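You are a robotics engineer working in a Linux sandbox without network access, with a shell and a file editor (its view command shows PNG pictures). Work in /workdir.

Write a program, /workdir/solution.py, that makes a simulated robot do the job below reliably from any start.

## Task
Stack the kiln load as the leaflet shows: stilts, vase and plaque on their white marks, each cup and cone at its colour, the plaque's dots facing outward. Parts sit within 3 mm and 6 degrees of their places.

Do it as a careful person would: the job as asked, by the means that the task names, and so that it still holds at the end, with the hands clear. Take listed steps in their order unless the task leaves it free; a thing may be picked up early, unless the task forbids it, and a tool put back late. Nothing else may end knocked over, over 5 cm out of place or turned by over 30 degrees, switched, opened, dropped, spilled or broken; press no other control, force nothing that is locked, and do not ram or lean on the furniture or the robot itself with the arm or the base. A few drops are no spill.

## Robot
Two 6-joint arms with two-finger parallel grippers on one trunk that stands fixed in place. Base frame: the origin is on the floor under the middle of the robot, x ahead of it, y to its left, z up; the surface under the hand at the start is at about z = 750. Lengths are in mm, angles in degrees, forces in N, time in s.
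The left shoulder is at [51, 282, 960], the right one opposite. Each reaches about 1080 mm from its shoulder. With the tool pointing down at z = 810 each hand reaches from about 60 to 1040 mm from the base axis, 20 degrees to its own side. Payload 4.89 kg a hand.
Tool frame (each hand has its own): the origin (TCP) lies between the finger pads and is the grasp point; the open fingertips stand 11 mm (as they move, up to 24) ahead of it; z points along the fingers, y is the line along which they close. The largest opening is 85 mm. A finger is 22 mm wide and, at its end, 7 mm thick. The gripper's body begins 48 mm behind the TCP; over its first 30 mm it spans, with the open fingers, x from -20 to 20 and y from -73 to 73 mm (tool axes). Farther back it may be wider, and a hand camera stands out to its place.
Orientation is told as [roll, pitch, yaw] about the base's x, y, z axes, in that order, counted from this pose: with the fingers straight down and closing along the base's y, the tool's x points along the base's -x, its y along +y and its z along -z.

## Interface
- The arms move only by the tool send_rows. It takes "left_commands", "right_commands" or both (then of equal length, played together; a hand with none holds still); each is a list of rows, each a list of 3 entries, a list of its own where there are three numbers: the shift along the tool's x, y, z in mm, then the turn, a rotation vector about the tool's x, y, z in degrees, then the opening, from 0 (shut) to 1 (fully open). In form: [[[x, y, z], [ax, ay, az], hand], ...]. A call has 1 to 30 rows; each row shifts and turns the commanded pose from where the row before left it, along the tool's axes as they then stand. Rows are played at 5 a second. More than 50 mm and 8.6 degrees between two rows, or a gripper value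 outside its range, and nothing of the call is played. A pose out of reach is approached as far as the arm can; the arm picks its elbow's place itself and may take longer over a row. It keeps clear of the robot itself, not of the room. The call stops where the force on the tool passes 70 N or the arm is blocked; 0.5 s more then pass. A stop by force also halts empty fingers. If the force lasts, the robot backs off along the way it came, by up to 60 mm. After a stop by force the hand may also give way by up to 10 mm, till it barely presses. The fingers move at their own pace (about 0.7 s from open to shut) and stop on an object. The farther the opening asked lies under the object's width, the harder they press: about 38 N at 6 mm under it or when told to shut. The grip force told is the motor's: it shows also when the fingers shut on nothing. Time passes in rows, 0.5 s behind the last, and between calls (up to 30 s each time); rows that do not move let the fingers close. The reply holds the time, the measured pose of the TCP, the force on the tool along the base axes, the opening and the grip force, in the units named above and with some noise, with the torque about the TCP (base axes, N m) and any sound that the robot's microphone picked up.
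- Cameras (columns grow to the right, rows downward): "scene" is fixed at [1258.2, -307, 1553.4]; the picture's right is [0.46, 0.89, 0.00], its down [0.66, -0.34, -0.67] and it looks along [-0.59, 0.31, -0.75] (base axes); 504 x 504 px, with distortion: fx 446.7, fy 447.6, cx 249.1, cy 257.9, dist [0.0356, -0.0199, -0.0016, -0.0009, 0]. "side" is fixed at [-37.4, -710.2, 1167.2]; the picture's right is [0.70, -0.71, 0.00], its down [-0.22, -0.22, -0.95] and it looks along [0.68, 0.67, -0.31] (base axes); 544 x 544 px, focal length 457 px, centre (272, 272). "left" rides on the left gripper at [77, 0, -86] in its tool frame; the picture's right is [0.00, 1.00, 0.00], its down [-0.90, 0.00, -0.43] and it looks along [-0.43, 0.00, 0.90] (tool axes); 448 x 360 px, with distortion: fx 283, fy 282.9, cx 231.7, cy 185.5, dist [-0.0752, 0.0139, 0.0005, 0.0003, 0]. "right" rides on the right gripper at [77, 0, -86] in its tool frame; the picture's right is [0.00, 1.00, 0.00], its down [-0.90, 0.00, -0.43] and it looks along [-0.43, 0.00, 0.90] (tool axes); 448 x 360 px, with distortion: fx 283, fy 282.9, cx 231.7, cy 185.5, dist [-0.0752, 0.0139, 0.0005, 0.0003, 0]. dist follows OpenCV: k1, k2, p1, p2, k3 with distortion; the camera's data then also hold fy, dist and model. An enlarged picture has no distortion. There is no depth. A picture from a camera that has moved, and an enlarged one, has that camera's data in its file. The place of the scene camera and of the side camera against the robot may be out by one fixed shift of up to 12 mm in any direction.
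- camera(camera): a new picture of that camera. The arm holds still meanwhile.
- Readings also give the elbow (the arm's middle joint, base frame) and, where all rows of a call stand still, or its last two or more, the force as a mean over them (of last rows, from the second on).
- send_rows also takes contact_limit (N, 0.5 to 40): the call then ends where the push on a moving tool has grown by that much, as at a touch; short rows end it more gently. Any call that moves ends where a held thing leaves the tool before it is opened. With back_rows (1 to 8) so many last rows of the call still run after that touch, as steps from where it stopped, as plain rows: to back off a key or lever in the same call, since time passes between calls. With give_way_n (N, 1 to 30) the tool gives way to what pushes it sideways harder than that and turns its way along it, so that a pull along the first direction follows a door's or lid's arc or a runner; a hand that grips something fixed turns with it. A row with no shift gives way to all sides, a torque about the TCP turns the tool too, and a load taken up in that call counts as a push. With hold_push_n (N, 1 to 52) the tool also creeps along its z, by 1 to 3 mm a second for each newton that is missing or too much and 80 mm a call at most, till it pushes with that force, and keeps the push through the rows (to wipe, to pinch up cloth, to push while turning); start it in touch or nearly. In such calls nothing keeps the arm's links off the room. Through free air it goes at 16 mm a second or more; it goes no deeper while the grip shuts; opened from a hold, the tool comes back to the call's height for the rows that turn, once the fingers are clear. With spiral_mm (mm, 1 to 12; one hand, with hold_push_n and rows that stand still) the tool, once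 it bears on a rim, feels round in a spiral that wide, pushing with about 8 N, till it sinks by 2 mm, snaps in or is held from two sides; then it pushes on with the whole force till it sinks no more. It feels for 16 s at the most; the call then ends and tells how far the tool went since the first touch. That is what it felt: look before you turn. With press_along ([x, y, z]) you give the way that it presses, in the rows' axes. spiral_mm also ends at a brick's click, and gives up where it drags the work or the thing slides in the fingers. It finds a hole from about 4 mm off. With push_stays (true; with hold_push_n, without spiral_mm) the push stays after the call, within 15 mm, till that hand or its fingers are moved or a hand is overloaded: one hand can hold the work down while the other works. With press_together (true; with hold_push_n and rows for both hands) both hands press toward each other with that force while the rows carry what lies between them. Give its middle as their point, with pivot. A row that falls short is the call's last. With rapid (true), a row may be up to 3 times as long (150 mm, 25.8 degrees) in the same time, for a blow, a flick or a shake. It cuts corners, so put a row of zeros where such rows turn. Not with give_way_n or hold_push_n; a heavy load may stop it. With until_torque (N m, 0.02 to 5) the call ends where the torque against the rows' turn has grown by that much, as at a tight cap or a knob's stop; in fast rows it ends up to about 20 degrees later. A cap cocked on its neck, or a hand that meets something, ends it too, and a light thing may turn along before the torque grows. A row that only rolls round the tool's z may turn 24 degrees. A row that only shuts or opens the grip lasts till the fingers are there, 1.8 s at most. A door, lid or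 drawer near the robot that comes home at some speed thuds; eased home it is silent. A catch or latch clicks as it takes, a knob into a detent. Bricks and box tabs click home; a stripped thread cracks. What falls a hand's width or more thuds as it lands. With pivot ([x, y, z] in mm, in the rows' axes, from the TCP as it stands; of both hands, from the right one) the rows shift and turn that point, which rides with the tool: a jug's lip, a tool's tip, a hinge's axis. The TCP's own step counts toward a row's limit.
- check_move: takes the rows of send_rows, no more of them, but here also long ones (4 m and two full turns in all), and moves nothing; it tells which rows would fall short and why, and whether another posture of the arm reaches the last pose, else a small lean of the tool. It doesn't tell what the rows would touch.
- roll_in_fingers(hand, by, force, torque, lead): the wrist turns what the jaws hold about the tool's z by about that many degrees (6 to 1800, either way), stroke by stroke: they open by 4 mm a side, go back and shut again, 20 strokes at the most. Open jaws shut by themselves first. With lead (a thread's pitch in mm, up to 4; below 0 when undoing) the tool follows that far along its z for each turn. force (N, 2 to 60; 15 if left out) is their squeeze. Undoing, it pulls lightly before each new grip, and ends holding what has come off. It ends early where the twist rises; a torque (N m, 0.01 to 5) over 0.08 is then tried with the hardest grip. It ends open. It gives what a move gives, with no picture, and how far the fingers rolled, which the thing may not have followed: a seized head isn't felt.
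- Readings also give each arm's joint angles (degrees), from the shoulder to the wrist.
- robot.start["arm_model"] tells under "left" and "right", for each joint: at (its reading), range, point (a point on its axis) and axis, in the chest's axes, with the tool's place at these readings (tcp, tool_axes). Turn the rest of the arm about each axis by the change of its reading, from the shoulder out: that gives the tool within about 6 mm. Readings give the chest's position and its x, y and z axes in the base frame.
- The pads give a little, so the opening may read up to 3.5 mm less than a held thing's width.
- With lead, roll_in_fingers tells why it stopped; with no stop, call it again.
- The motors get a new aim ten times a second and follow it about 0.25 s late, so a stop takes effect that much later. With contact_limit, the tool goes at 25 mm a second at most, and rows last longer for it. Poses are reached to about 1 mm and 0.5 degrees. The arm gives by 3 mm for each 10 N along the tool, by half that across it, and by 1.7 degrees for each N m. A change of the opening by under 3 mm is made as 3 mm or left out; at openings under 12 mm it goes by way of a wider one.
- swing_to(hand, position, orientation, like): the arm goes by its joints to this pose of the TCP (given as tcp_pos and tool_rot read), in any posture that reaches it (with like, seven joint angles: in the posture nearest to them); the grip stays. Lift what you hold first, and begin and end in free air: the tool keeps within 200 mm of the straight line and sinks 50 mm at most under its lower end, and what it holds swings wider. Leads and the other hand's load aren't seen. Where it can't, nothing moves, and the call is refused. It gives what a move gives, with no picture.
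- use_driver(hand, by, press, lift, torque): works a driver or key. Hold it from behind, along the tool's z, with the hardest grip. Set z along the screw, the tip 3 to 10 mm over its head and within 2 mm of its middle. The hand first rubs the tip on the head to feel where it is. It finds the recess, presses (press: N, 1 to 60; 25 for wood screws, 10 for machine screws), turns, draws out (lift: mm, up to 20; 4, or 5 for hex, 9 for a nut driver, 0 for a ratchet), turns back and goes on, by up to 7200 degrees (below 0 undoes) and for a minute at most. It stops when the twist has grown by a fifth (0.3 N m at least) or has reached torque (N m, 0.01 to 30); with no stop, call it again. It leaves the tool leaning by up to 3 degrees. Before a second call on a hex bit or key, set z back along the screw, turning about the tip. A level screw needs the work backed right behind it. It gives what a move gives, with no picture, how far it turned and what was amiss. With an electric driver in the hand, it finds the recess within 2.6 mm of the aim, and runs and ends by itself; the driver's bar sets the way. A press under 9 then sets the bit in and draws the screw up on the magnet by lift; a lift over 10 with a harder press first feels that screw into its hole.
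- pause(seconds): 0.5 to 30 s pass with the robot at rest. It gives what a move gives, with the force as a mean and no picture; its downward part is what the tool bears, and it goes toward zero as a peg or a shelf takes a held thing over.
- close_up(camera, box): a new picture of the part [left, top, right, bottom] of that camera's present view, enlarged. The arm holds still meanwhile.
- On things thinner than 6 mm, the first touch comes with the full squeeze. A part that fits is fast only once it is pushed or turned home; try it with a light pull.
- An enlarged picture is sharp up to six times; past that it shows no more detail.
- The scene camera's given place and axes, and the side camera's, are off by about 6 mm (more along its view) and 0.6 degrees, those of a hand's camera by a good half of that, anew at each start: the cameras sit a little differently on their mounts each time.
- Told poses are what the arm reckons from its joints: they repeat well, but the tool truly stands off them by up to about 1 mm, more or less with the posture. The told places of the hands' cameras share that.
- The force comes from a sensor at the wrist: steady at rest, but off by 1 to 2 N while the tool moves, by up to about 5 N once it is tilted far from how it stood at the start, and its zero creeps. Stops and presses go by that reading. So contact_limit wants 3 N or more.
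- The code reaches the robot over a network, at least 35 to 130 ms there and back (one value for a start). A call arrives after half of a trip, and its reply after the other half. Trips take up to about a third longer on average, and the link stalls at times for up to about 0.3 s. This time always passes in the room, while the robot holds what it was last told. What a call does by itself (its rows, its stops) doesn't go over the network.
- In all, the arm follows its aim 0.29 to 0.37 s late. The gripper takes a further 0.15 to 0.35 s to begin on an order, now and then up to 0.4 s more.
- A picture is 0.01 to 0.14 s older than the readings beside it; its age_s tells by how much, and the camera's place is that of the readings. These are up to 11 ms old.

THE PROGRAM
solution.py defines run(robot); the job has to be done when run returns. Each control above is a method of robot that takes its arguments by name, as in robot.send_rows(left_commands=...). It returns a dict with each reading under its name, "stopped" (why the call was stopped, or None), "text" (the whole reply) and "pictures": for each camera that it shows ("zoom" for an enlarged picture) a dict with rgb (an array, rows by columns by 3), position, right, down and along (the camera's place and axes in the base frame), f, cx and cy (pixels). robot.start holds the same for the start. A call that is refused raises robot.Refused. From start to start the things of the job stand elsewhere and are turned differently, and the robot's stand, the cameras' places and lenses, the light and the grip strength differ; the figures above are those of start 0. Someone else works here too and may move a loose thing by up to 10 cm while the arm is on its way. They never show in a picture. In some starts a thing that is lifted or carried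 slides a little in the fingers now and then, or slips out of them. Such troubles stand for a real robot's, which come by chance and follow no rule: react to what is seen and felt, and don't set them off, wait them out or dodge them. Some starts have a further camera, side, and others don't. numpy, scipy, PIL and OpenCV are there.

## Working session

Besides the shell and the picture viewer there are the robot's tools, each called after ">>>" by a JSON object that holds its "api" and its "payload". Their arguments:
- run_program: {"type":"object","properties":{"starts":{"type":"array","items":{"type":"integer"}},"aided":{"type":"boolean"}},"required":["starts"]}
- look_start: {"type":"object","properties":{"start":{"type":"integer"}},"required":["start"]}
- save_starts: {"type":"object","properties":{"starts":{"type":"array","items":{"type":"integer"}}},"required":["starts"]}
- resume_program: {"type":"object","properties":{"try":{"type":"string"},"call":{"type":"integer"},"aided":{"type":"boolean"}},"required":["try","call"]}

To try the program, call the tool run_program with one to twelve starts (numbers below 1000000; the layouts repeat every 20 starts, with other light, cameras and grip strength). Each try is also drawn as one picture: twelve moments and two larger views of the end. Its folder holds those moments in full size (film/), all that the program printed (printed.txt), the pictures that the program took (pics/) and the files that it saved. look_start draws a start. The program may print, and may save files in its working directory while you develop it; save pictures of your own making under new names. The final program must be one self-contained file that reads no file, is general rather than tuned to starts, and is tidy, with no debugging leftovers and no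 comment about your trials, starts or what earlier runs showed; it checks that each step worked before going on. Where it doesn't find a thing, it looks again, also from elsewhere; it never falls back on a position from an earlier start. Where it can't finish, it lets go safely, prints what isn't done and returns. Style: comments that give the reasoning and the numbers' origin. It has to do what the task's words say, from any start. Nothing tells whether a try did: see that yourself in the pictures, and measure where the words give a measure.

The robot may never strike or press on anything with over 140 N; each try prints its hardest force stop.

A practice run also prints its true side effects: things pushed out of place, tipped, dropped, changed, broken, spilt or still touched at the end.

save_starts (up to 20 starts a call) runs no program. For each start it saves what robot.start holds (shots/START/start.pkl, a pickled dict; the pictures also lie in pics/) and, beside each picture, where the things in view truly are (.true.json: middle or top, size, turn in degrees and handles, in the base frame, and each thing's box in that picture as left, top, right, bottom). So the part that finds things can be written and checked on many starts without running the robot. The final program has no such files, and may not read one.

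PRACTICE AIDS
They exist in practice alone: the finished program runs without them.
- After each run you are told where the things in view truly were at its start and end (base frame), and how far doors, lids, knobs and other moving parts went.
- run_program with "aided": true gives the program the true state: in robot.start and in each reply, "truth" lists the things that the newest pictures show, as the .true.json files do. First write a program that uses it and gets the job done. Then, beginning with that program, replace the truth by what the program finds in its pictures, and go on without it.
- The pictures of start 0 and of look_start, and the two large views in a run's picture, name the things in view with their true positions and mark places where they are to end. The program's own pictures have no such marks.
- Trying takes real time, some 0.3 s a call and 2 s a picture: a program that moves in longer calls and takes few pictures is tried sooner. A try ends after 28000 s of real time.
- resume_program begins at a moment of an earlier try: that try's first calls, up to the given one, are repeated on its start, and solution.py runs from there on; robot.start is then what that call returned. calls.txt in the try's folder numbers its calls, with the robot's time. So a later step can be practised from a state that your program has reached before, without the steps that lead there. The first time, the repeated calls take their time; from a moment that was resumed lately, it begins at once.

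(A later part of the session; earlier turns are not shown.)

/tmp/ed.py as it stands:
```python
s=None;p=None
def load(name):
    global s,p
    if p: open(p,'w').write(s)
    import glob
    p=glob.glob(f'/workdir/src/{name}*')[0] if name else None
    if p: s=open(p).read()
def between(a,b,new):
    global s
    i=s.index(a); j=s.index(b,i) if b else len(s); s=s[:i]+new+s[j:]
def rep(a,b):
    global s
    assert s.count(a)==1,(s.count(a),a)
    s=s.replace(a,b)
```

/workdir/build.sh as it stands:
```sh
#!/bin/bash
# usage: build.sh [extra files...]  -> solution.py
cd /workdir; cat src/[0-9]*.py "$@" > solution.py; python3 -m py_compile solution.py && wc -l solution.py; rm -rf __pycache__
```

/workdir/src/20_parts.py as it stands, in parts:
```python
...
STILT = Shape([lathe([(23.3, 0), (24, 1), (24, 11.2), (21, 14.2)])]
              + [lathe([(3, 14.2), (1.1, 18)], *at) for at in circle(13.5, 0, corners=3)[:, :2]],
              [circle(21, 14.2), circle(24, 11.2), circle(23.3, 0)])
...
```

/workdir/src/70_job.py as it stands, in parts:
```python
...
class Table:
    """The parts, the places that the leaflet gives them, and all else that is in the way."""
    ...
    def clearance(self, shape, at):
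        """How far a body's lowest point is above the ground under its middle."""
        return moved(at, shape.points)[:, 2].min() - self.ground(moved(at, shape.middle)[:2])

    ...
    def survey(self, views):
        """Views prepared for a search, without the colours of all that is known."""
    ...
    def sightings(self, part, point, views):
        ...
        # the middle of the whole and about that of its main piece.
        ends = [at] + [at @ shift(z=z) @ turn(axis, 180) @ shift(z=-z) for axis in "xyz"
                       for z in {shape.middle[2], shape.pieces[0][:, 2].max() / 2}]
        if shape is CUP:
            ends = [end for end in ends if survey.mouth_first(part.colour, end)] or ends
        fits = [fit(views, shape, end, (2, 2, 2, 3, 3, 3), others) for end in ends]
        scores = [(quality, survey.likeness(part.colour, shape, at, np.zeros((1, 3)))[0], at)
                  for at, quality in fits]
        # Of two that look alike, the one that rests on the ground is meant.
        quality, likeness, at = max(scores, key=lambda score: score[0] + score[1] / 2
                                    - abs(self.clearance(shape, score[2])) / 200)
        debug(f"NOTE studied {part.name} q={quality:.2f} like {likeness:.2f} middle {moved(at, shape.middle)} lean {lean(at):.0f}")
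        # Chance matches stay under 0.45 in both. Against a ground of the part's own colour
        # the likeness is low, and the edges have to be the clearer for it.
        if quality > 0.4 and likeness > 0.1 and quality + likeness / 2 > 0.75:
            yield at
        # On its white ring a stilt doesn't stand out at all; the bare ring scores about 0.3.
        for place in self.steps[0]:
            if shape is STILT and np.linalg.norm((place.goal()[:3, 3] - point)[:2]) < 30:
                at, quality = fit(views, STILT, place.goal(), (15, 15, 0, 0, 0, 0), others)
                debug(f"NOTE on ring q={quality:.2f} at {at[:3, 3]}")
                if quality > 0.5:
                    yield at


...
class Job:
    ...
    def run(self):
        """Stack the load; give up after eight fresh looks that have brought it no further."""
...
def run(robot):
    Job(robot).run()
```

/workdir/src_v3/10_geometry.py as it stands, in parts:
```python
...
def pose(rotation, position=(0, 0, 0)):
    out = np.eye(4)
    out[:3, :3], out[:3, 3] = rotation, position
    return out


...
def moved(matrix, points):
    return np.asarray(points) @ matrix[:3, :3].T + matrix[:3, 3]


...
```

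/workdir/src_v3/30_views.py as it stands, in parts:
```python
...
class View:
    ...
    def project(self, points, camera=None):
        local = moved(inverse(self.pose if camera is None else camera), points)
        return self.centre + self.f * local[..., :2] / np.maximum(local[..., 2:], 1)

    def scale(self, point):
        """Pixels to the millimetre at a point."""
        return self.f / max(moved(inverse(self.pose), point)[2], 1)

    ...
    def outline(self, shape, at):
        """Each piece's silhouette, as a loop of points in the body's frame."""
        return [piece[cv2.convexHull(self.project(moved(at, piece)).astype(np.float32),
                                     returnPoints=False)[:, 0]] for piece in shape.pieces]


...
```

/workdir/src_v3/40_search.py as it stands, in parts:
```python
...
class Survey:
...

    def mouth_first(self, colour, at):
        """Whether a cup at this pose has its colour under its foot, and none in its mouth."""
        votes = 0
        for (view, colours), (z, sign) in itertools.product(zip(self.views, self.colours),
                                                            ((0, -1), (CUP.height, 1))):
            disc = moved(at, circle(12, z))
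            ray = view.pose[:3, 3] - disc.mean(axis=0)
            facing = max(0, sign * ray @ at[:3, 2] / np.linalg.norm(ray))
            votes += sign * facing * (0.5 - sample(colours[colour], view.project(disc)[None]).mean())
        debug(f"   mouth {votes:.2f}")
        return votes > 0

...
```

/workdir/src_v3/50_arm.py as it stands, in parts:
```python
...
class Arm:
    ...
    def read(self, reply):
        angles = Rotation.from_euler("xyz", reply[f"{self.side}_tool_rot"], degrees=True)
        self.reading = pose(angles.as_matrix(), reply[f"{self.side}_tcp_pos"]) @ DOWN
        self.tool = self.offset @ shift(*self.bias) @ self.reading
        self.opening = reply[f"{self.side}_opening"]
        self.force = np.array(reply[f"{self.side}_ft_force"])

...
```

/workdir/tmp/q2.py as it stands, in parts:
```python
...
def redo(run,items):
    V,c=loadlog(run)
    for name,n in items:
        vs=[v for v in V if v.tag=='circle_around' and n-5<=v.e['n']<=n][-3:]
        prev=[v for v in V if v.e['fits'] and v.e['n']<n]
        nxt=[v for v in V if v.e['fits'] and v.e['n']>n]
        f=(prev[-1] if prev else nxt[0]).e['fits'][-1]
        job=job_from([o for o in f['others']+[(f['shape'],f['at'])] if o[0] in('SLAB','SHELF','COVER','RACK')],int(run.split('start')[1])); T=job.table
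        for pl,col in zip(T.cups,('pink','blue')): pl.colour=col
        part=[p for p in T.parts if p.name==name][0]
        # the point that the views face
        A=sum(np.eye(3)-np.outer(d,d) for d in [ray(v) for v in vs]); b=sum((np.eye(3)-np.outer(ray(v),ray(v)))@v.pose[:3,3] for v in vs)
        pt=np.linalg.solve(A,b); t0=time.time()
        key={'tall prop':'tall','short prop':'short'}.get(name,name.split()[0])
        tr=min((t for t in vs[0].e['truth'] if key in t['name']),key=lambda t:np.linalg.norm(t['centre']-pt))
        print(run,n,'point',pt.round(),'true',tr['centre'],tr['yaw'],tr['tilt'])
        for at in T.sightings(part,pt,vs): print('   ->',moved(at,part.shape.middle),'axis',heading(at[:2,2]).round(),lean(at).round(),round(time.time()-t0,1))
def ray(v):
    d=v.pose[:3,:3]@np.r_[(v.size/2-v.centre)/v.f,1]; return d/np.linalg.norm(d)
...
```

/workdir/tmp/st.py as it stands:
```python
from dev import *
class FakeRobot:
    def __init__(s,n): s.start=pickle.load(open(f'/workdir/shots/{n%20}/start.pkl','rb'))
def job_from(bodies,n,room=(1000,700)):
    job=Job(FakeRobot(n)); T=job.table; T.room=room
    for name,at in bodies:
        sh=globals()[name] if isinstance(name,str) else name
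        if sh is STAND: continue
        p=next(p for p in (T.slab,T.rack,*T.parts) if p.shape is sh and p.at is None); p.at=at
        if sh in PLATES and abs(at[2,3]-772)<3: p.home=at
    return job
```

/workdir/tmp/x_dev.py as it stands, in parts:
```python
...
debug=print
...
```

```bash
cd /workdir && cat > /tmp/e3.py <<'EOF'
exec(open('/tmp/ed.py').read())
load('40')
rep('''    def mouth_first(self, colour, at):''','''    def filling(self, colour, shape, at):
        """The area within a pose's silhouettes that has a colour less that which hasn't, in mm²."""
        total = 0
        for view, colours, clear in zip(self.views, self.colours, self.clear):
            inside = np.zeros_like(clear)
            for loop in view.outline(shape, at):
                cv2.fillConvexPoly(inside, np.int32(view.project(moved(at, loop))), 1)
            total += (inside * clear * (2 * colours[colour] - 1)).sum() / view.scale(at[:3, 3]) ** 2
        return total / len(self.views)

    def mouth_first(self, colour, at):''')
load('70')
rep('''        # Of two that look alike''','''        for q, l, a in scores: debug(f"      end q={q:.2f} like {l:.2f} fill {survey.filling(part.colour, shape, a):.0f} clear {self.clearance(shape, a):.0f}", moved(a, shape.middle), a[:3, 2])
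        # Of two that look alike''')
load(None)
EOF
python3 /tmp/e3.py && cd tmp && python3 - <<'EOF'
s=open('q2.py').read()
s=s.replace("""        job=job_from([o for o in f['others']+[(f['shape'],f['at'])] if o[0] in('SLAB','SHELF','COVER','RACK')],int(run.split('start')[1])); T=job.table
""","""        A=sum(np.eye(3)-np.outer(d,d) for d in [ray(v) for v in vs]); b=sum((np.eye(3)-np.outer(ray(v),ray(v)))@v.pose[:3,3] for v in vs); pt=np.linalg.solve(A,b)
        f=nxt[0].e['fits'][-1] if nxt else f
        sh=[p for p in Table().parts if p.name==name][0].shape
        O=f['others']+[(f['shape'],f['at'])]
        job=job_from([o for o in O if o[0] and not(globals()[o[0]] is sh and (sh is not STILT or 1))],int(run.split('start')[1])); T=job.table
""")
open('q2.py','w').write(s)
EOF
cat > q5.py <<'EOF'
from q2 import *
redo('024_start19',[('tall prop',n) for n in (71,670,773,380)])
redo('024_start15',[('vase',n) for n in (347,464)]+[('yellow cone',571)])
redo('024_start0',[('short prop',n) for n in (471,)])
EOF
python3 q5.py
```

```text
024_start19 71 point [970.  76. 765.] true [965.0, 74.0, 801.0] 104.0 0
      end q=0.80 like 0.19 fill 321 clear -0 [965.27  74.17 800.23] [-0. -0.  1.]
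      end q=0.39 like 0.15 fill 416 clear -1 [965.32  74.2  799.55] [ 0.  0. -1.]
      end q=0.70 like 0.18 fill 84 clear -17 [965.27  74.18 783.87] [ 0.  0. -1.]
      end q=0.38 like 0.15 fill 420 clear -1 [965.32  74.2  799.69] [ 0.  0. -1.]
      end q=0.70 like 0.18 fill 80 clear -17 [965.29  74.19 783.87] [ 0.  0. -1.]
      end q=0.80 like 0.19 fill 322 clear -0 [965.27  74.17 800.22] [-0. -0.  1.]
      end q=0.80 like 0.19 fill 322 clear -0 [965.27  74.17 800.22] [-0. -0.  1.]
NOTE studied tall prop q=0.80 like 0.19 middle [965.27  74.17 800.23] lean 0
   -> [965.27  74.17 800.23] axis -112.0 0.0 4.3
024_start19 670 point [ 664. -132.  705.] true [648.0, -130.0, 764.0] -32.0 90
      end q=0.85 like 0.63 fill 1955 clear -1 [ 648.68 -130.04  763.68] [-0.53 -0.85 -0.01]
      end q=0.45 like 0.47 fill 1393 clear -1 [ 649.03 -129.4   763.82] [0.52 0.85 0.02]
      end q=0.80 like 0.58 fill 1490 clear -0 [ 657.35 -116.03  763.75] [0.53 0.85 0.  ]
      end q=0.44 like 0.48 fill 1390 clear -1 [ 649.04 -129.37  763.83] [0.52 0.85 0.01]
      end q=0.80 like 0.58 fill 1500 clear -0 [ 657.32 -116.07  763.76] [0.53 0.85 0.  ]
      end q=0.85 like 0.63 fill 1959 clear -0 [ 648.67 -130.03  763.69] [-0.53 -0.85 -0.  ]
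      end q=0.85 like 0.63 fill 1959 clear -0 [ 648.67 -130.03  763.69] [-0.53 -0.85 -0.  ]
NOTE studied tall prop q=0.85 like 0.63 middle [ 648.68 -130.04  763.68] lean 90
   -> [ 648.68 -130.04  763.68] axis -122.0 90.0 3.7
024_start19 773 point [662. -60. 742.] true [640.0, -60.0, 800.0] -106.0 180
      end q=0.78 like 0.68 fill 771 clear 16 [640.25 -60.07 816.95] [0. 0. 1.]
      end q=0.42 like 0.36 fill 105 clear 16 [640.27 -60.09 816.8 ] [-0. -0. -1.]
      end q=0.90 like 0.68 fill 381 clear 0 [640.23 -60.09 800.75] [-0. -0. -1.]
      end q=0.40 like 0.35 fill 61 clear 19 [640.3  -60.09 819.22] [-0. -0. -1.]
      end q=0.90 like 0.68 fill 381 clear 0 [640.23 -60.09 800.75] [-0. -0. -1.]
      end q=0.78 like 0.68 fill 772 clear 16 [640.25 -60.07 816.96] [0. 0. 1.]
      end q=0.78 like 0.68 fill 772 clear 16 [640.25 -60.07 816.96] [0. 0. 1.]
NOTE studied tall prop q=0.90 like 0.68 middle [640.23 -60.09 800.75] lean 180
   -> [640.23 -60.09 800.75] axis -161.0 180.0 3.6
024_start19 380 point [853. -71. 724.] true [841.0, -68.0, 784.0] 171.0 90
      end q=0.81 like 0.87 fill 2367 clear -1 [841.72 -68.16 783.42] [-0.15 -0.99 -0.  ]
      end q=0.44 like 0.70 fill 2023 clear -3 [842.12 -65.74 783.35] [0.14 0.99 0.04]
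      end q=0.71 like 0.75 fill 2010 clear -1 [844.24 -51.89 783.37] [ 0.15  0.99 -0.  ]
      end q=0.44 like 0.70 fill 2020 clear -3 [842.05 -65.83 783.47] [0.14 0.99 0.05]
      end q=0.70 like 0.75 fill 2015 clear -1 [844.23 -51.88 783.36] [ 0.15  0.99 -0.  ]
      end q=0.80 like 0.86 fill 2371 clear -1 [841.72 -68.2  783.42] [-0.15 -0.99 -0.01]
      end q=0.80 like 0.86 fill 2371 clear -1 [841.72 -68.2  783.42] [-0.15 -0.99 -0.01]
NOTE studied tall prop q=0.81 like 0.87 middle [841.72 -68.16 783.42] lean 90
   -> [841.72 -68.16 783.42] axis -99.0 90.0 3.6
024_start15 347 point [ 442. -331.  754.] true [439.0, -331.0, 776.0] 143.0 180
      end q=0.68 like 0.79 fill 820 clear -1 [ 437.8  -330.14  775.91] [-0.01  0.   -1.  ]
      end q=0.16 like 0.50 fill 933 clear 1 [ 440.03 -327.57  779.  ] [ 0.04 -0.1   0.99]
      end q=0.26 like 0.74 fill 962 clear 9 [ 437.62 -330.56  787.06] [-0.06 -0.07  1.  ]
      end q=0.16 like 0.50 fill 931 clear 1 [ 440.   -327.63  779.  ] [ 0.04 -0.09  0.99]
      end q=0.26 like 0.74 fill 965 clear 9 [ 437.61 -330.56  787.1 ] [-0.06 -0.07  1.  ]
      end q=0.68 like 0.79 fill 820 clear -1 [ 437.8  -330.14  775.92] [-0.01  0.   -1.  ]
      end q=0.68 like 0.79 fill 820 clear -1 [ 437.8  -330.14  775.92] [-0.01  0.   -1.  ]
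NOTE studied vase q=0.68 like 0.79 middle [ 437.8  -330.14  775.92] lean 180
   -> [ 437.8  -330.14  775.92] axis 165.0 180.0 3.5
024_start15 464 point [466. -80. 747.] true [462.0, -80.0, 770.0] 119.0 89
      end q=0.81 like 0.86 fill 1867 clear -1 [460.37 -79.97 769.79] [-0.86 -0.5   0.02]
      end q=0.31 like 0.56 fill 1205 clear 1 [461.41 -80.4  772.21] [0.85 0.53 0.01]
      end q=0.16 like 0.41 fill 1034 clear -1 [472.83 -72.96 769.75] [ 0.89  0.46 -0.02]
      end q=0.33 like 0.56 fill 1214 clear 1 [460.08 -78.17 772.26] [ 0.89  0.45 -0.02]
      end q=0.16 like 0.41 fill 1033 clear -1 [472.85 -72.93 769.75] [ 0.89  0.46 -0.02]
      end q=0.81 like 0.86 fill 1867 clear -1 [460.37 -79.97 769.8 ] [-0.86 -0.5   0.02]
      end q=0.81 like 0.86 fill 1867 clear -1 [460.37 -79.97 769.8 ] [-0.86 -0.5   0.02]
NOTE studied vase q=0.81 like 0.86 middle [460.37 -79.97 769.79] lean 89
   -> [460.37 -79.97 769.79] axis -150.0 89.0 3.3
024_start15 571 point [ 604. -236.  736.] true [603.0, -234.0, 754.0] -91.0 90
      end q=0.91 like 0.54 fill 39 clear -1 [ 602.28 -235.02  756.55] [ 1.   -0.02 -0.  ]
      end q=0.21 like 0.23 fill -170 clear -8 [ 602.02 -234.21  749.18] [-1.   -0.05 -0.07]
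      end q=0.42 like 0.44 fill -54 clear -5 [ 600.19 -235.    756.56] [-0.99  0.02  0.17]
      end q=0.57 like 0.51 fill 26 clear -15 [ 602.8  -235.61  744.27] [ 1.   -0.02  0.09]
NOTE studied yellow cone q=0.91 like 0.54 middle [ 602.28 -235.02  756.55] lean 90
   -> [ 602.28 -235.02  756.55] axis -1.0 90.0 2.6
024_start0 471 point [484. -80. 721.] true [477.0, -83.0, 764.0] -165.0 90
      end q=0.85 like 0.94 fill 2086 clear -0 [476.99 -83.04 763.97] [ 0.26 -0.97 -0.  ]
      end q=0.74 like 0.75 fill 1871 clear -0 [472.78 -67.16 764.01] [-0.25  0.97 -0.01]
      end q=0.35 like 0.70 fill 1764 clear -1 [476.41 -80.59 763.71] [-0.26  0.97  0.02]
      end q=0.74 like 0.75 fill 1871 clear -0 [472.78 -67.16 764.01] [-0.25  0.97 -0.01]
      end q=0.35 like 0.70 fill 1767 clear -1 [476.42 -80.59 763.69] [-0.26  0.97  0.02]
      end q=0.85 like 0.94 fill 2086 clear -0 [476.99 -83.04 763.97] [ 0.26 -0.97 -0.  ]
      end q=0.85 like 0.94 fill 2086 clear -0 [476.99 -83.04 763.97] [ 0.26 -0.97 -0.  ]
NOTE studied short prop q=0.85 like 0.94 middle [476.99 -83.04 763.97] lean 90
   -> [476.99 -83.04 763.97] axis -75.0 90.0 3.5
```

```bash
cd /workdir && cat > /tmp/e4.py <<'EOF'
exec(open('/tmp/ed.py').read())
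load('40')
between("    def filling(","    def mouth_first(","")
load('70')
between("        for q, l, a in scores: debug","        # Of two that look alike","")
rep("the bare ring scores about 0.3","the bare ring scores 0.25")
load(None)
EOF
python3 /tmp/e4.py && ./build.sh tmp/x_drop.py tmp/x_dev.py && df -h /workdir | tail -1 && du -sh runs
```

```text
1931 solution.py
/dev/vda        252G  8.6G   73G  11% /
7.1G	runs
```

>>> {"api": "run_program", "payload": {"starts": [13,15,16,19,1,3,4,5], "aided": true}}

```text
start 13: the program ran to its end; ended at 1049 s after 558 calls; force stops 0; side effects: none; picture: runs/025_start13/film.png
truly, at the start (base frame, mm): tall kiln prop middle [434.0, -57.0, 801.0], turned 151.0 degrees; tall kiln prop middle [484.0, 64.0, 801.0], turned 104.0 degrees; tall kiln prop middle [530.0, -88.0, 801.0], turned -171.0 degrees; short kiln prop middle [640.0, -440.0, 793.0], turned 10.0 degrees; short kiln prop middle [511.0, 8.0, 793.0], turned 65.0 degrees; short kiln prop middle [578.0, -290.0, 793.0], turned 171.0 degrees; kiln stilt middle [628.0, 158.0, 759.0], turned -10.0 degrees; unfired pink cup middle [538.0, 180.0, 773.0], turned 11.0 degrees; kiln stilt middle [610.0, 244.0, 759.0], turned 10.0 degrees; unfired blue cup middle [678.0, 392.0, 773.0], turned 103.0 degrees; kiln shelf middle [769.0, 235.0, 776.0], turned -83.0 degrees; kiln cover middle [779.0, -237.0, 776.0], turned -94.0 degrees; unfired green vase middle [416.0, -245.0, 776.0], turned 54.0 degrees; cone plaque middle [549.0, -223.0, 758.0], turned -25.0 degrees; yellow witness cone middle [820.0, -399.0, 777.0], turned -29.0 degrees; pink witness cone middle [659.0, -255.0, 777.0], turned 70.0 degrees
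truly, at the end (base frame, mm): tall kiln prop middle [601.0, -80.0, 820.0], turned 137.0 degrees; tall kiln prop middle [601.0, 80.0, 820.0], turned 104.0 degrees; tall kiln prop middle [702.0, 0.0, 820.0], turned -19.0 degrees; short kiln prop middle [601.0, -80.0, 907.0], turned 70.0 degrees; short kiln prop middle [702.0, 0.0, 907.0], turned 66.0 degrees; short kiln prop middle [601.0, 80.0, 907.0], turned -144.0 degrees; kiln stilt middle [650.0, 43.0, 779.0], turned 30.0 degrees; unfired pink cup middle [650.0, 43.0, 811.0], turned 11.0 degrees; kiln stilt middle [650.0, -43.0, 779.0], turned -90.0 degrees; unfired blue cup middle [650.0, -43.0, 811.0], turned 74.0 degrees; kiln shelf middle [650.0, 0.0, 859.0], turned -90.0 degrees; kiln cover middle [650.0, 0.0, 938.0], turned -90.0 degrees; unfired green vase middle [681.0, 68.0, 890.0], turned 83.0 degrees; cone plaque middle [604.0, 0.0, 872.0], turned -89.0 degrees; yellow witness cone middle [600.0, 32.0, 897.0], turned 31.0 degrees; pink witness cone middle [600.0, 1.0, 897.0], turned 31.0 degrees
placed 17

start 15: the program ran to its end; ended at 1183 s after 643 calls; force stops 0; side effects: none; picture: runs/025_start15/film.png
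truly, at the start (base frame, mm): tall kiln prop middle [813.0, -65.0, 801.0], turned -104.0 degrees; tall kiln prop middle [433.0, 195.0, 801.0], turned -38.0 degrees; tall kiln prop middle [572.0, 108.0, 801.0], turned -37.0 degrees; short kiln prop middle [650.0, -144.0, 793.0], turned 111.0 degrees; short kiln prop middle [597.0, -121.0, 793.0], turned -177.0 degrees; short kiln prop middle [543.0, 171.0, 793.0], turned -119.0 degrees; kiln stilt middle [684.0, 163.0, 759.0], turned 152.0 degrees; unfired pink cup middle [419.0, 392.0, 773.0], turned -40.0 degrees; kiln stilt middle [668.0, 263.0, 759.0], turned 64.0 degrees; unfired blue cup middle [582.0, 281.0, 773.0], turned -129.0 degrees; kiln shelf middle [807.0, 242.0, 776.0], turned -87.0 degrees; kiln cover middle [810.0, -226.0, 776.0], turned -87.0 degrees; unfired green vase middle [487.0, -293.0, 776.0], turned 132.0 degrees; cone plaque middle [542.0, -179.0, 758.0], turned -178.0 degrees; yellow witness cone middle [787.0, -421.0, 777.0], turned -10.0 degrees; pink witness cone middle [632.0, -295.0, 777.0], turned 58.0 degrees
truly, at the end (base frame, mm): tall kiln prop middle [752.0, 0.0, 820.0], turned -118.0 degrees; tall kiln prop middle [649.0, -79.0, 820.0], turned -8.0 degrees; tall kiln prop middle [651.0, 80.0, 820.0], turned -39.0 degrees; short kiln prop middle [650.0, -144.0, 793.0], turned 111.0 degrees; short kiln prop middle [597.0, -121.0, 793.0], turned -177.0 degrees; short kiln prop middle [543.0, 171.0, 793.0], turned -119.0 degrees; kiln stilt middle [700.0, 43.0, 779.0], turned 150.0 degrees; unfired pink cup middle [700.0, 43.0, 811.0], turned -70.0 degrees; kiln stilt middle [700.0, -44.0, 779.0], turned 30.0 degrees; unfired blue cup middle [700.0, -44.0, 811.0], turned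 -159.0 degrees; kiln shelf middle [700.0, 0.0, 859.0], turned -90.0 degrees; kiln cover middle [810.0, -226.0, 776.0], turned -87.0 degrees; unfired green vase middle [732.0, 68.0, 890.0], turned 152.0 degrees; cone plaque middle [655.0, 0.0, 872.0], turned -90.0 degrees; yellow witness cone middle [640.0, 43.0, 777.0], turned 16.0 degrees; pink witness cone middle [632.0, -295.0, 777.0], turned 58.0 degrees
placed 10

start 16: the program ran to its end; ended at 1716 s after 958 calls; force stops 0; side effects: none; picture: runs/025_start16/film.png
truly, at the start (base frame, mm): tall kiln prop middle [667.0, 359.0, 801.0], turned 86.0 degrees; tall kiln prop middle [608.0, 160.0, 801.0], turned 13.0 degrees; tall kiln prop middle [828.0, 312.0, 801.0], turned -119.0 degrees; short kiln prop middle [550.0, -72.0, 793.0], turned 83.0 degrees; short kiln prop middle [941.0, -48.0, 793.0], turned -125.0 degrees; short kiln prop middle [627.0, -25.0, 793.0], turned -115.0 degrees; kiln stilt middle [824.0, 140.0, 759.0], turned 90.0 degrees; unfired pink cup middle [604.0, 430.0, 773.0], turned -136.0 degrees; kiln stilt middle [732.0, 165.0, 759.0], turned 120.0 degrees; unfired blue cup middle [724.0, 345.0, 773.0], turned 179.0 degrees; kiln shelf middle [936.0, 258.0, 776.0], turned -91.0 degrees; kiln cover middle [905.0, -235.0, 776.0], turned -90.0 degrees; unfired green vase middle [637.0, -413.0, 776.0], turned 93.0 degrees; cone plaque middle [683.0, -173.0, 758.0], turned -56.0 degrees; yellow witness cone middle [803.0, -336.0, 777.0], turned -111.0 degrees; pink witness cone middle [787.0, -194.0, 781.0], turned -94.0 degrees
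truly, at the end (base frame, mm): tall kiln prop middle [750.0, -80.0, 820.0], turned 95.0 degrees; tall kiln prop middle [852.0, 0.0, 820.0], turned 27.0 degrees; tall kiln prop middle [751.0, 80.0, 820.0], turned -134.0 degrees; short kiln prop middle [550.0, -72.0, 793.0], turned 83.0 degrees; short kiln prop middle [941.0, -48.0, 793.0], turned -125.0 degrees; short kiln prop middle [627.0, -25.0, 793.0], turned -115.0 degrees; kiln stilt middle [799.0, 42.0, 779.0], turned 30.0 degrees; unfired pink cup middle [802.0, 43.0, 811.0], turned 164.0 degrees; kiln stilt middle [800.0, -42.0, 779.0], turned 150.0 degrees; unfired blue cup middle [801.0, -43.0, 811.0], turned 149.0 degrees; kiln shelf middle [800.0, 0.0, 859.0], turned -90.0 degrees; kiln cover middle [905.0, -235.0, 776.0], turned -90.0 degrees; unfired green vase middle [832.0, 68.0, 890.0], turned 138.0 degrees; cone plaque middle [754.0, 0.0, 872.0], turned -90.0 degrees; yellow witness cone middle [754.0, 29.0, 897.0], turned -92.0 degrees; pink witness cone middle [751.0, -2.0, 897.0], turned 150.0 degrees
placed 13

start 19: the program ran to its end; ended at 907 s after 496 calls; force stops 0; side effects: none; picture: runs/025_start19/film.png
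truly, at the start (base frame, mm): tall kiln prop middle [965.0, 74.0, 801.0], turned 104.0 degrees; tall kiln prop middle [685.0, 19.0, 801.0], turned -57.0 degrees; tall kiln prop middle [666.0, 130.0, 801.0], turned -140.0 degrees; short kiln prop middle [534.0, -56.0, 793.0], turned -53.0 degrees; short kiln prop middle [971.0, -59.0, 793.0], turned -33.0 degrees; short kiln prop middle [659.0, -64.0, 793.0], turned 95.0 degrees; kiln stilt middle [739.0, 178.0, 759.0], turned -16.0 degrees; unfired pink cup middle [620.0, 304.0, 773.0], turned 10.0 degrees; kiln stilt middle [697.0, 256.0, 759.0], turned 85.0 degrees; unfired blue cup middle [712.0, 398.0, 773.0], turned -173.0 degrees; kiln shelf middle [899.0, 232.0, 776.0], turned -87.0 degrees; kiln cover middle [917.0, -262.0, 776.0], turned -81.0 degrees; unfired green vase middle [624.0, -399.0, 776.0], turned -139.0 degrees; cone plaque middle [767.0, -175.0, 758.0], turned -71.0 degrees; yellow witness cone middle [720.0, -409.0, 777.0], turned 33.0 degrees; pink witness cone middle [663.0, -233.0, 777.0], turned -118.0 degrees
truly, at the end (base frame, mm): tall kiln prop middle [837.0, -65.0, 784.0], turned -162.0 degrees; tall kiln prop middle [502.0, 214.0, 764.0], turned 140.0 degrees; tall kiln prop middle [663.0, -95.0, 764.0], turned -43.0 degrees; short kiln prop middle [534.0, -56.0, 793.0], turned -53.0 degrees; short kiln prop middle [971.0, -59.0, 793.0], turned -33.0 degrees; short kiln prop middle [655.0, -62.0, 793.0], turned 100.0 degrees; kiln stilt middle [747.0, 18.0, 779.0], turned 27.0 degrees; unfired pink cup middle [622.0, 29.0, 775.0], turned 121.0 degrees; kiln stilt middle [790.0, -44.0, 779.0], turned 31.0 degrees; unfired blue cup middle [765.0, -70.0, 801.0], turned 137.0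 degrees; kiln shelf middle [884.0, 57.0, 773.0], turned -72.0 degrees; kiln cover middle [917.0, -262.0, 776.0], turned -81.0 degrees; unfired green vase middle [624.0, -399.0, 776.0], turned -139.0 degrees; cone plaque middle [767.0, -175.0, 758.0], turned -71.0 degrees; yellow witness cone middle [720.0, -409.0, 777.0], turned 33.0 degrees; pink witness cone middle [663.0, -233.0, 777.0], turned -118.0 degrees
placed 7

start 1: the program ran to its end; ended at 1236 s after 663 calls; force stops 0; side effects: none; picture: runs/025_start1/film.png
truly, at the start (base frame, mm): tall kiln prop middle [548.0, 297.0, 801.0], turned -35.0 degrees; tall kiln prop middle [524.0, 409.0, 801.0], turned -30.0 degrees; tall kiln prop middle [333.0, 435.0, 801.0], turned -167.0 degrees; short kiln prop middle [470.0, -332.0, 793.0], turned -2.0 degrees; short kiln prop middle [458.0, -97.0, 793.0], turned 42.0 degrees; short kiln prop middle [426.0, 63.0, 793.0], turned -54.0 degrees; kiln stilt middle [669.0, 258.0, 759.0], turned -140.0 degrees; unfired pink cup middle [437.0, 460.0, 773.0], turned 15.0 degrees; kiln stilt middle [491.0, 213.0, 759.0], turned 68.0 degrees; unfired blue cup middle [740.0, 540.0, 773.0], turned -11.0 degrees; kiln shelf middle [773.0, 329.0, 776.0], turned -88.0 degrees; kiln cover middle [740.0, -141.0, 776.0], turned -86.0 degrees; unfired green vase middle [650.0, -370.0, 776.0], turned 71.0 degrees; cone plaque middle [523.0, -73.0, 758.0], turned -71.0 degrees; yellow witness cone middle [726.0, -346.0, 777.0], turned 170.0 degrees; pink witness cone middle [600.0, -166.0, 781.0], turned -74.0 degrees
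truly, at the end (base frame, mm): tall kiln prop middle [702.0, 99.0, 820.0], turned -34.0 degrees; tall kiln prop middle [601.0, 180.0, 820.0], turned -60.0 degrees; tall kiln prop middle [601.0, 20.0, 820.0], turned 178.0 degrees; short kiln prop middle [601.0, 19.0, 907.0], turned 39.0 degrees; short kiln prop middle [600.0, 179.0, 907.0], turned 73.0 degrees; short kiln prop middle [703.0, 99.0, 907.0], turned -73.0 degrees; kiln stilt middle [650.0, 142.0, 779.0], turned -90.0 degrees; unfired pink cup middle [651.0, 142.0, 811.0], turned -15.0 degrees; kiln stilt middle [650.0, 57.0, 779.0], turned 30.0 degrees; unfired blue cup middle [649.0, 57.0, 811.0], turned -41.0 degrees; kiln shelf middle [651.0, 99.0, 859.0], turned -90.0 degrees; kiln cover middle [651.0, 100.0, 938.0], turned -90.0 degrees; unfired green vase middle [682.0, 167.0, 890.0], turned 151.0 degrees; cone plaque middle [605.0, 98.0, 872.0], turned -90.0 degrees; yellow witness cone middle [605.0, 128.0, 897.0], turned -90.0 degrees; pink witness cone middle [605.0, 98.0, 897.0], turned -90.0 degrees
placed 17

start 3: the program ran to its end; ended at 1171 s after 619 calls; force stops 0; side effects: none; picture: runs/025_start3/film.png
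truly, at the start (base frame, mm): tall kiln prop middle [594.0, -125.0, 801.0], turned -42.0 degrees; tall kiln prop middle [907.0, 90.0, 801.0], turned 47.0 degrees; tall kiln prop middle [674.0, 160.0, 801.0], turned -119.0 degrees; short kiln prop middle [653.0, -2.0, 793.0], turned -146.0 degrees; short kiln prop middle [972.0, -409.0, 793.0], turned -64.0 degrees; short kiln prop middle [792.0, -449.0, 793.0], turned 134.0 degrees; kiln stilt middle [754.0, 163.0, 759.0], turned 92.0 degrees; unfired pink cup middle [536.0, 262.0, 773.0], turned -18.0 degrees; kiln stilt middle [772.0, 236.0, 759.0], turned 10.0 degrees; unfired blue cup middle [704.0, 310.0, 773.0], turned -168.0 degrees; kiln shelf middle [914.0, 255.0, 776.0], turned -76.0 degrees; kiln cover middle [918.0, -235.0, 776.0], turned -86.0 degrees; unfired green vase middle [527.0, -274.0, 776.0], turned 9.0 degrees; cone plaque middle [765.0, -190.0, 758.0], turned 75.0 degrees; yellow witness cone middle [656.0, -413.0, 777.0], turned -130.0 degrees; pink witness cone middle [694.0, -139.0, 777.0], turned -9.0 degrees
truly, at the end (base frame, mm): tall kiln prop middle [751.0, -79.0, 820.0], turned -42.0 degrees; tall kiln prop middle [852.0, 0.0, 820.0], turned 47.0 degrees; tall kiln prop middle [751.0, 80.0, 820.0], turned -118.0 degrees; short kiln prop middle [853.0, 0.0, 907.0], turned -161.0 degrees; short kiln prop middle [751.0, -80.0, 907.0], turned 3.0 degrees; short kiln prop middle [751.0, 80.0, 907.0], turned -151.0 degrees; kiln stilt middle [799.0, 43.0, 779.0], turned 30.0 degrees; unfired pink cup middle [801.0, 43.0, 811.0], turned -33.0 degrees; kiln stilt middle [801.0, -43.0, 779.0], turned 30.0 degrees; unfired blue cup middle [800.0, -43.0, 811.0], turned 157.0 degrees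; kiln shelf middle [801.0, 1.0, 859.0], turned -90.0 degrees; kiln cover middle [800.0, 1.0, 938.0], turned -90.0 degrees; unfired green vase middle [832.0, 69.0, 890.0], turned 34.0 degrees; cone plaque middle [755.0, -2.0, 872.0], turned -90.0 degrees; yellow witness cone middle [752.0, 31.0, 897.0], turned 31.0 degrees; pink witness cone middle [752.0, 0.0, 897.0], turned 30.0 degrees
placed 17

start 4: the program ran to its end; ended at 1171 s after 616 calls; force stops 0; side effects: none; picture: runs/025_start4/film.png
truly, at the start (base frame, mm): tall kiln prop middle [756.0, -78.0, 801.0], turned 163.0 degrees; tall kiln prop middle [404.0, 146.0, 801.0], turned 180.0 degrees; tall kiln prop middle [455.0, 108.0, 801.0], turned 119.0 degrees; short kiln prop middle [557.0, -162.0, 793.0], turned 56.0 degrees; short kiln prop middle [534.0, 0.0, 793.0], turned 82.0 degrees; short kiln prop middle [402.0, 15.0, 793.0], turned 33.0 degrees; kiln stilt middle [620.0, 176.0, 759.0], turned 141.0 degrees; unfired pink cup middle [462.0, 336.0, 773.0], turned -52.0 degrees; kiln stilt middle [547.0, 217.0, 759.0], turned -179.0 degrees; unfired blue cup middle [640.0, 404.0, 773.0], turned 107.0 degrees; kiln shelf middle [780.0, 261.0, 776.0], turned -91.0 degrees; kiln cover middle [759.0, -277.0, 776.0], turned -93.0 degrees; unfired green vase middle [466.0, -396.0, 776.0], turned -138.0 degrees; cone plaque middle [640.0, -205.0, 758.0], turned -105.0 degrees; yellow witness cone middle [531.0, -450.0, 777.0], turned 69.0 degrees; pink witness cone middle [567.0, -312.0, 781.0], turned -89.0 degrees
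truly, at the end (base frame, mm): tall kiln prop middle [702.0, 0.0, 820.0], turned 149.0 degrees; tall kiln prop middle [601.0, -80.0, 820.0], turned 154.0 degrees; tall kiln prop middle [601.0, 80.0, 820.0], turned 119.0 degrees; short kiln prop middle [601.0, -80.0, 907.0], turned 86.0 degrees; short kiln prop middle [702.0, 0.0, 907.0], turned 68.0 degrees; short kiln prop middle [600.0, 80.0, 907.0], turned 18.0 degrees; kiln stilt middle [650.0, 43.0, 779.0], turned 150.0 degrees; unfired pink cup middle [650.0, 43.0, 811.0], turned -67.0 degrees; kiln stilt middle [650.0, -43.0, 779.0], turned 30.0 degrees; unfired blue cup middle [650.0, -42.0, 811.0], turned 76.0 degrees; kiln shelf middle [650.0, 0.0, 859.0], turned -90.0 degrees; kiln cover middle [650.0, 0.0, 938.0], turned -90.0 degrees; unfired green vase middle [683.0, 68.0, 890.0], turned -93.0 degrees; cone plaque middle [605.0, 0.0, 872.0], turned -89.0 degrees; yellow witness cone middle [601.0, 28.0, 897.0], turned 150.0 degrees; pink witness cone middle [603.0, -2.0, 897.0], turned 151.0 degrees
placed 17

start 5: the program ran to its end; ended at 1693 s after 910 calls; force stops 0; side effects: none; picture: runs/025_start5/film.png
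truly, at the start (base frame, mm): tall kiln prop middle [538.0, -83.0, 801.0], turned -144.0 degrees; tall kiln prop middle [739.0, 485.0, 801.0], turned 7.0 degrees; tall kiln prop middle [542.0, 99.0, 801.0], turned -4.0 degrees; short kiln prop middle [474.0, 123.0, 793.0], turned -95.0 degrees; short kiln prop middle [715.0, -299.0, 793.0], turned -2.0 degrees; short kiln prop middle [345.0, -7.0, 793.0], turned -2.0 degrees; kiln stilt middle [455.0, 201.0, 759.0], turned -156.0 degrees; unfired pink cup middle [492.0, 342.0, 773.0], turned 152.0 degrees; kiln stilt middle [610.0, 408.0, 759.0], turned 58.0 degrees; unfired blue cup middle [508.0, 502.0, 773.0], turned 42.0 degrees; kiln shelf middle [765.0, 329.0, 776.0], turned -89.0 degrees; kiln cover middle [770.0, -141.0, 776.0], turned -95.0 degrees; unfired green vase middle [539.0, -252.0, 776.0], turned -90.0 degrees; cone plaque middle [632.0, -107.0, 758.0], turned -107.0 degrees; yellow witness cone middle [586.0, -341.0, 777.0], turned -129.0 degrees; pink witness cone middle [465.0, -56.0, 777.0], turned -146.0 degrees
truly, at the end (base frame, mm): tall kiln prop middle [600.0, 180.0, 820.0], turned -129.0 degrees; tall kiln prop middle [599.0, 21.0, 820.0], turned 9.0 degrees; tall kiln prop middle [701.0, 101.0, 820.0], turned 11.0 degrees; short kiln prop middle [777.0, 228.0, 764.0], turned -49.0 degrees; short kiln prop middle [603.0, -90.0, 764.0], turned 29.0 degrees; short kiln prop middle [581.0, 300.0, 793.0], turned -101.0 degrees; kiln stilt middle [650.0, 143.0, 779.0], turned 150.0 degrees; unfired pink cup middle [651.0, 142.0, 811.0], turned 138.0 degrees; kiln stilt middle [650.0, 57.0, 779.0], turned 30.0 degrees; unfired blue cup middle [649.0, 57.0, 811.0], turned -3.0 degrees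; kiln shelf middle [649.0, 101.0, 859.0], turned -90.0 degrees; kiln cover middle [767.0, -106.0, 776.0], turned -87.0 degrees; unfired green vase middle [680.0, 169.0, 890.0], turned 89.0 degrees; cone plaque middle [603.0, 101.0, 872.0], turned -90.0 degrees; yellow witness cone middle [604.0, 131.0, 897.0], turned -90.0 degrees; pink witness cone middle [603.0, 101.0, 897.0], turned -90.0 degrees
placed 13
```

```bash
cd /workdir; python3 tmp/sum.py 025 125 > /tmp/s25.txt; grep -c '' /tmp/s25.txt; awk '/^== /{p=($2~/start(15|16)$/)} p' /tmp/s25.txt | grep -v 'studied.*q=0.[0-3]' | cut -c1-150 | head -120; grep '^==' /tmp/s25.txt | cut -c1-150
```

```text
210
== 025_start15 [643 1183] cpu 87.964969156 worst pink wit 320.1mm, yellow 90deg BAD(6) short:131mm/0 short:132mm/0 short:181mm/0 cover:299mm/3 yellow:
   stilt | [61 126] NOTE drop list cone tall vase
   tall prop | [146 276] gripped q=0.54 opening 27.5 force [1.5 0.4 1. ] moved [0.1 0.2 0. 0. 0. 0. ]
   tall prop | [164 307] gripped q=0.44 opening 28.1 force [ 0.1 -1.3 0.8] moved [0.3 1.3 0. 0. 0. 0. ]
   tall prop | [164 307] NOTE DROP tall prop at row 8 of 12 [648.3 79.6 948.7]
   tall prop | [166 311] TROUBLE Looking again, because dropped on purpose.
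   tall prop | [205 380] NOTE studied tall prop q=0.79 like 0.62 middle [649.7 80.5 820. ] lean 0
   tall prop | [211 396] gripped q=0.43 opening 28.1 force [ 1.2 -0.6 0.7] moved [0.6 0.9 0. 0. 0. 0. ]
   vase | [260 495] NOTE DROP vase at row 6 of 10 [ 510.2 -256. 934.5]
   vase | [262 500] TROUBLE Looking again, because dropped on purpose.
   vase | [301 563] NOTE studied vase q=0.83 like 0.99 middle [ 489.8 -284.4 776.6] lean 0
   yellow cone | [351 650] NOTE DROP yellow cone at row 10 of 14 [ 718.5 -198. 952.5]
   yellow cone | [353 655] TROUBLE Looking again, because dropped on purpose.
   yellow cone | [392 718] NOTE studied yellow cone q=0.85 like 0.78 middle [ 716.4 -234.6 757.1] lean 90
   yellow cone | [392 718] NOTE drags 15.000000000000002 to [ 667.8 -232.2 784. ] with right
   yellow cone | [407 762] NOTE studied yellow cone q=0.85 like 0.76 middle [ 675.4 -234.1 756.6] lean 90
   yellow cone | [414 778] NOTE sets aside yellow cone to [542. 1.2 750. ] lean 0
   yellow cone | [415 782] REPLY send_rows stopped in row 21 (right hand): the held thing left the tool; the commanded pose is now the measure
   yellow cone | [415 782] TROUBLE Looking again, because the right arm was stopped: stopped in row 21 (right hand): the held thing left the t
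   yellow cone | [455 851] NOTE studied yellow cone q=0.43 like 0.54 middle [630.2 66.8 773.4] lean 18
   yellow cone | [462 871] TROUBLE Looking again, because the yellow cone was not found.
   yellow cone | [501 943] NOTE studied yellow cone q=0.92 like 0.11 middle [635.2 29.8 896.2] lean 22
   yellow cone | [503 947] measured yellow cone q=0.18 moved [-4. 7.3 -0.8 2.7 2.4 8.8]
   yellow cone | [503 947] TROUBLE Looking again, because the yellow cone is not where it was.
   yellow cone | [547 1026] NOTE studied yellow cone q=0.81 like 0.96 middle [639. 43.9 777.9] lean 91
   yellow cone | [547 1026] TROUBLE Looking again, because no hand has room to take the yellow cone.
   yellow cone | [578 1077] TROUBLE Looking again, because no hand has room to take the yellow cone.
   yellow cone | [610 1128] TROUBLE Looking again, because no hand has room to take the yellow cone.
   yellow cone | [642 1176] TROUBLE Looking again, because no hand has room to take the yellow cone.
== 025_start16 [958 1716] cpu 162.829097702 worst cover 304.4mm, yellow 2deg BAD(4) short:230mm/0 short:152mm/0 short:176mm/0 cover:304mm/0
   stilt | [59 108] NOTE drop list stilt plaque tall
   stilt | [76 132] NOTE DROP stilt at row 9 of 13 [799.6 -43.5 848.5]
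   stilt | [78 137] TROUBLE Looking again, because dropped on purpose.
   stilt | [123 221] NOTE studied stilt q=0.64 like -0.01 middle [723.7 344.2 789.4] lean 175
   stilt | [130 242] NOTE on ring q=0.66 at [799.2 -39.9 770. ]
   tall prop | [236 429] NOTE DROP tall prop at row 13 of 17 [733.2 7.8 985.5]
   tall prop | [238 435] TROUBLE Looking again, because dropped on purpose.
   tall prop | [277 503] NOTE studied tall prop q=0.81 like 0.76 middle [664. 29.4 764.1] lean 91
   tall prop | [284 524] NOTE sets aside tall prop to [683.9 125.4 764. ] lean 90
   tall prop | [300 556] NOTE studied tall prop q=0.77 like 0.74 middle [639.7 100.8 763.8] lean 91
   tall prop | [307 577] NOTE sets aside tall prop to [440. -20. 750.] lean 0
   plaque | [390 720] NOTE DROP plaque at row 9 of 13 [739.3 -34.3 932.8]
   plaque | [392 725] TROUBLE Looking again, because dropped on purpose.
   plaque | [431 791] NOTE studied plaque q=0.94 like 0.91 middle [ 698.1 -138.5 765.5] lean 89
   plaque | [437 809] NOTE sets aside plaque to [544. 33. 795.] lean 90
   plaque | [453 847] NOTE studied plaque q=0.81 like 0.91 middle [537.6 39.3 794.9] lean 90
   plaque | [459 867] NOTE sets aside plaque to [440. 100. 750.] lean 0
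   plaque | [461 870] in hand q=0.09 rival 0.17 open 29.9 change [-0.1 1.2 2.5 0.2 7.5 -2.3]
   plaque | [461 870] TROUBLE Looking again, because the plaque lies askew in the fingers.
   plaque | [502 943] NOTE studied plaque q=0.85 like 0.93 middle [440.8 99.5 795.1] lean 90
   plaque | [509 966] NOTE sets aside plaque to [640. 100. 750.] lean 0
   plaque | [511 970] in hand q=0.31 rival 0.25 open 29.9 change [ -0. -0.6 2.4 4.6 -21.7 4.6]
   plaque | [511 970] TROUBLE Looking again, because the plaque lies askew in the fingers.
   plaque | [553 1047] NOTE studied plaque q=0.88 like 0.94 middle [663.9 112.4 757.5] lean 180
   plaque | [560 1072] NOTE sets aside plaque to [447. -15.9 795. ] lean 90
   plaque | [575 1099] NOTE studied plaque q=0.92 like 0.96 middle [440.3 -19.7 794.7] lean 90
   plaque | [582 1123] NOTE sets aside plaque to [540. 40. 750.] lean 0
   green cone | [665 1264] down touched True off [-0.7 0.9 -2.5 0.2 -0.3 -0.2] force [-2.1 -0.1 -0.1]
   green cone | [669 1268] rests off 2.5 spin 0.2 [-0.8 2.4]
   green cone | [686 1292] rests off 2.1 spin 0.8 [0.6 2. ]
   green cone | [692 1304] inspected plaque q=0.84 off 4.0 spin 1.1 [0.1 4. ]
   short prop | [719 1355] NOTE fell short [ -80. -53.1 -49. 33.5 -1.1 -169.3] [831. 3.8 903.5]
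   short prop | [719 1355] TROUBLE Looking again, because the right arm fell short of a pose.
   short prop | [753 1405] NOTE fell short [ -79.8 -54.1 -47.6 33.4 -1. -169.7] [831.6 4.8 902.3]
   short prop | [753 1405] TROUBLE Looking again, because the right arm fell short of a pose.
   short prop | [787 1456] NOTE fell short [ -79.7 -52.9 -48.5 33.4 -1.2 -169.6] [831.4 3.6 903.1]
   short prop | [787 1456] TROUBLE Looking again, because the right arm fell short of a pose.
   short prop | [821 1508] NOTE fell short [ -80.3 -52.6 -48.9 33.7 -1.9 -170. ] [830.7 3.3 903.3]
   short prop | [821 1508] TROUBLE Looking again, because the right arm fell short of a pose.
   short prop | [855 1558] NOTE fell short [ -80. -52.9 -48.7 33.4 -1.9 -170. ] [831.1 3.6 903.2]
   short prop | [855 1558] TROUBLE Looking again, because the right arm fell short of a pose.
   short prop | [889 1609] NOTE fell short [ -80. -53.3 -48.7 33.5 -1.1 -170.1] [831.1 4. 903.2]
   short prop | [889 1609] TROUBLE Looking again, because the right arm fell short of a pose.
   short prop | [923 1661] NOTE fell short [ -80.7 -53.1 -48.5 33.4 -1.7 -169.7] [830.5 3.8 902.8]
   short prop | [923 1661] TROUBLE Looking again, because the right arm fell short of a pose.
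   short prop | [957 1711] NOTE fell short [ -80.3 -52.8 -49. 33.2 -1.3 -169.5] [830.7 3.5 903.4]
   short prop | [957 1711] TROUBLE Looking again, because the right arm fell short of a pose.
== 025_start1 [663 1236] cpu 98.974281275 worst plaque 2.2mm, tall 0deg OK
== 025_start3 [619 1170] cpu 156.840413871 worst pink wit 2.3mm, yellow 1deg OK
== 025_start4 [616 1170] cpu 140.641620609 worst pink wit 2.1mm, plaque 1deg OK
== 025_start5 [910 1693] cpu 261.801828104 worst cover 287.3mm, short 90deg BAD(4) short:206mm/90 short:180mm/90 short:167mm/0 cover:287mm/3
== 025_start13 [558 1049] cpu 68.914051962 worst pink wit 1.3mm, plaque 1deg OK
== 025_start15 [643 1183] cpu 87.964969156 worst pink wit 320.1mm, yellow 90deg BAD(6) short:131mm/0 short:132mm/0 short:181mm/0 cover:299mm/3 yellow:
== 025_start16 [958 1716] cpu 162.829097702 worst cover 304.4mm, yellow 2deg BAD(4) short:230mm/0 short:152mm/0 short:176mm/0 cover:304mm/0
== 025_start19 [496 907] cpu 130.547825066 worst vase 523.8mm, pink cup 91deg BAD(16) tall:76mm/90 tall:287mm/90 tall:105mm/90 short:245mm/0 short:175
```

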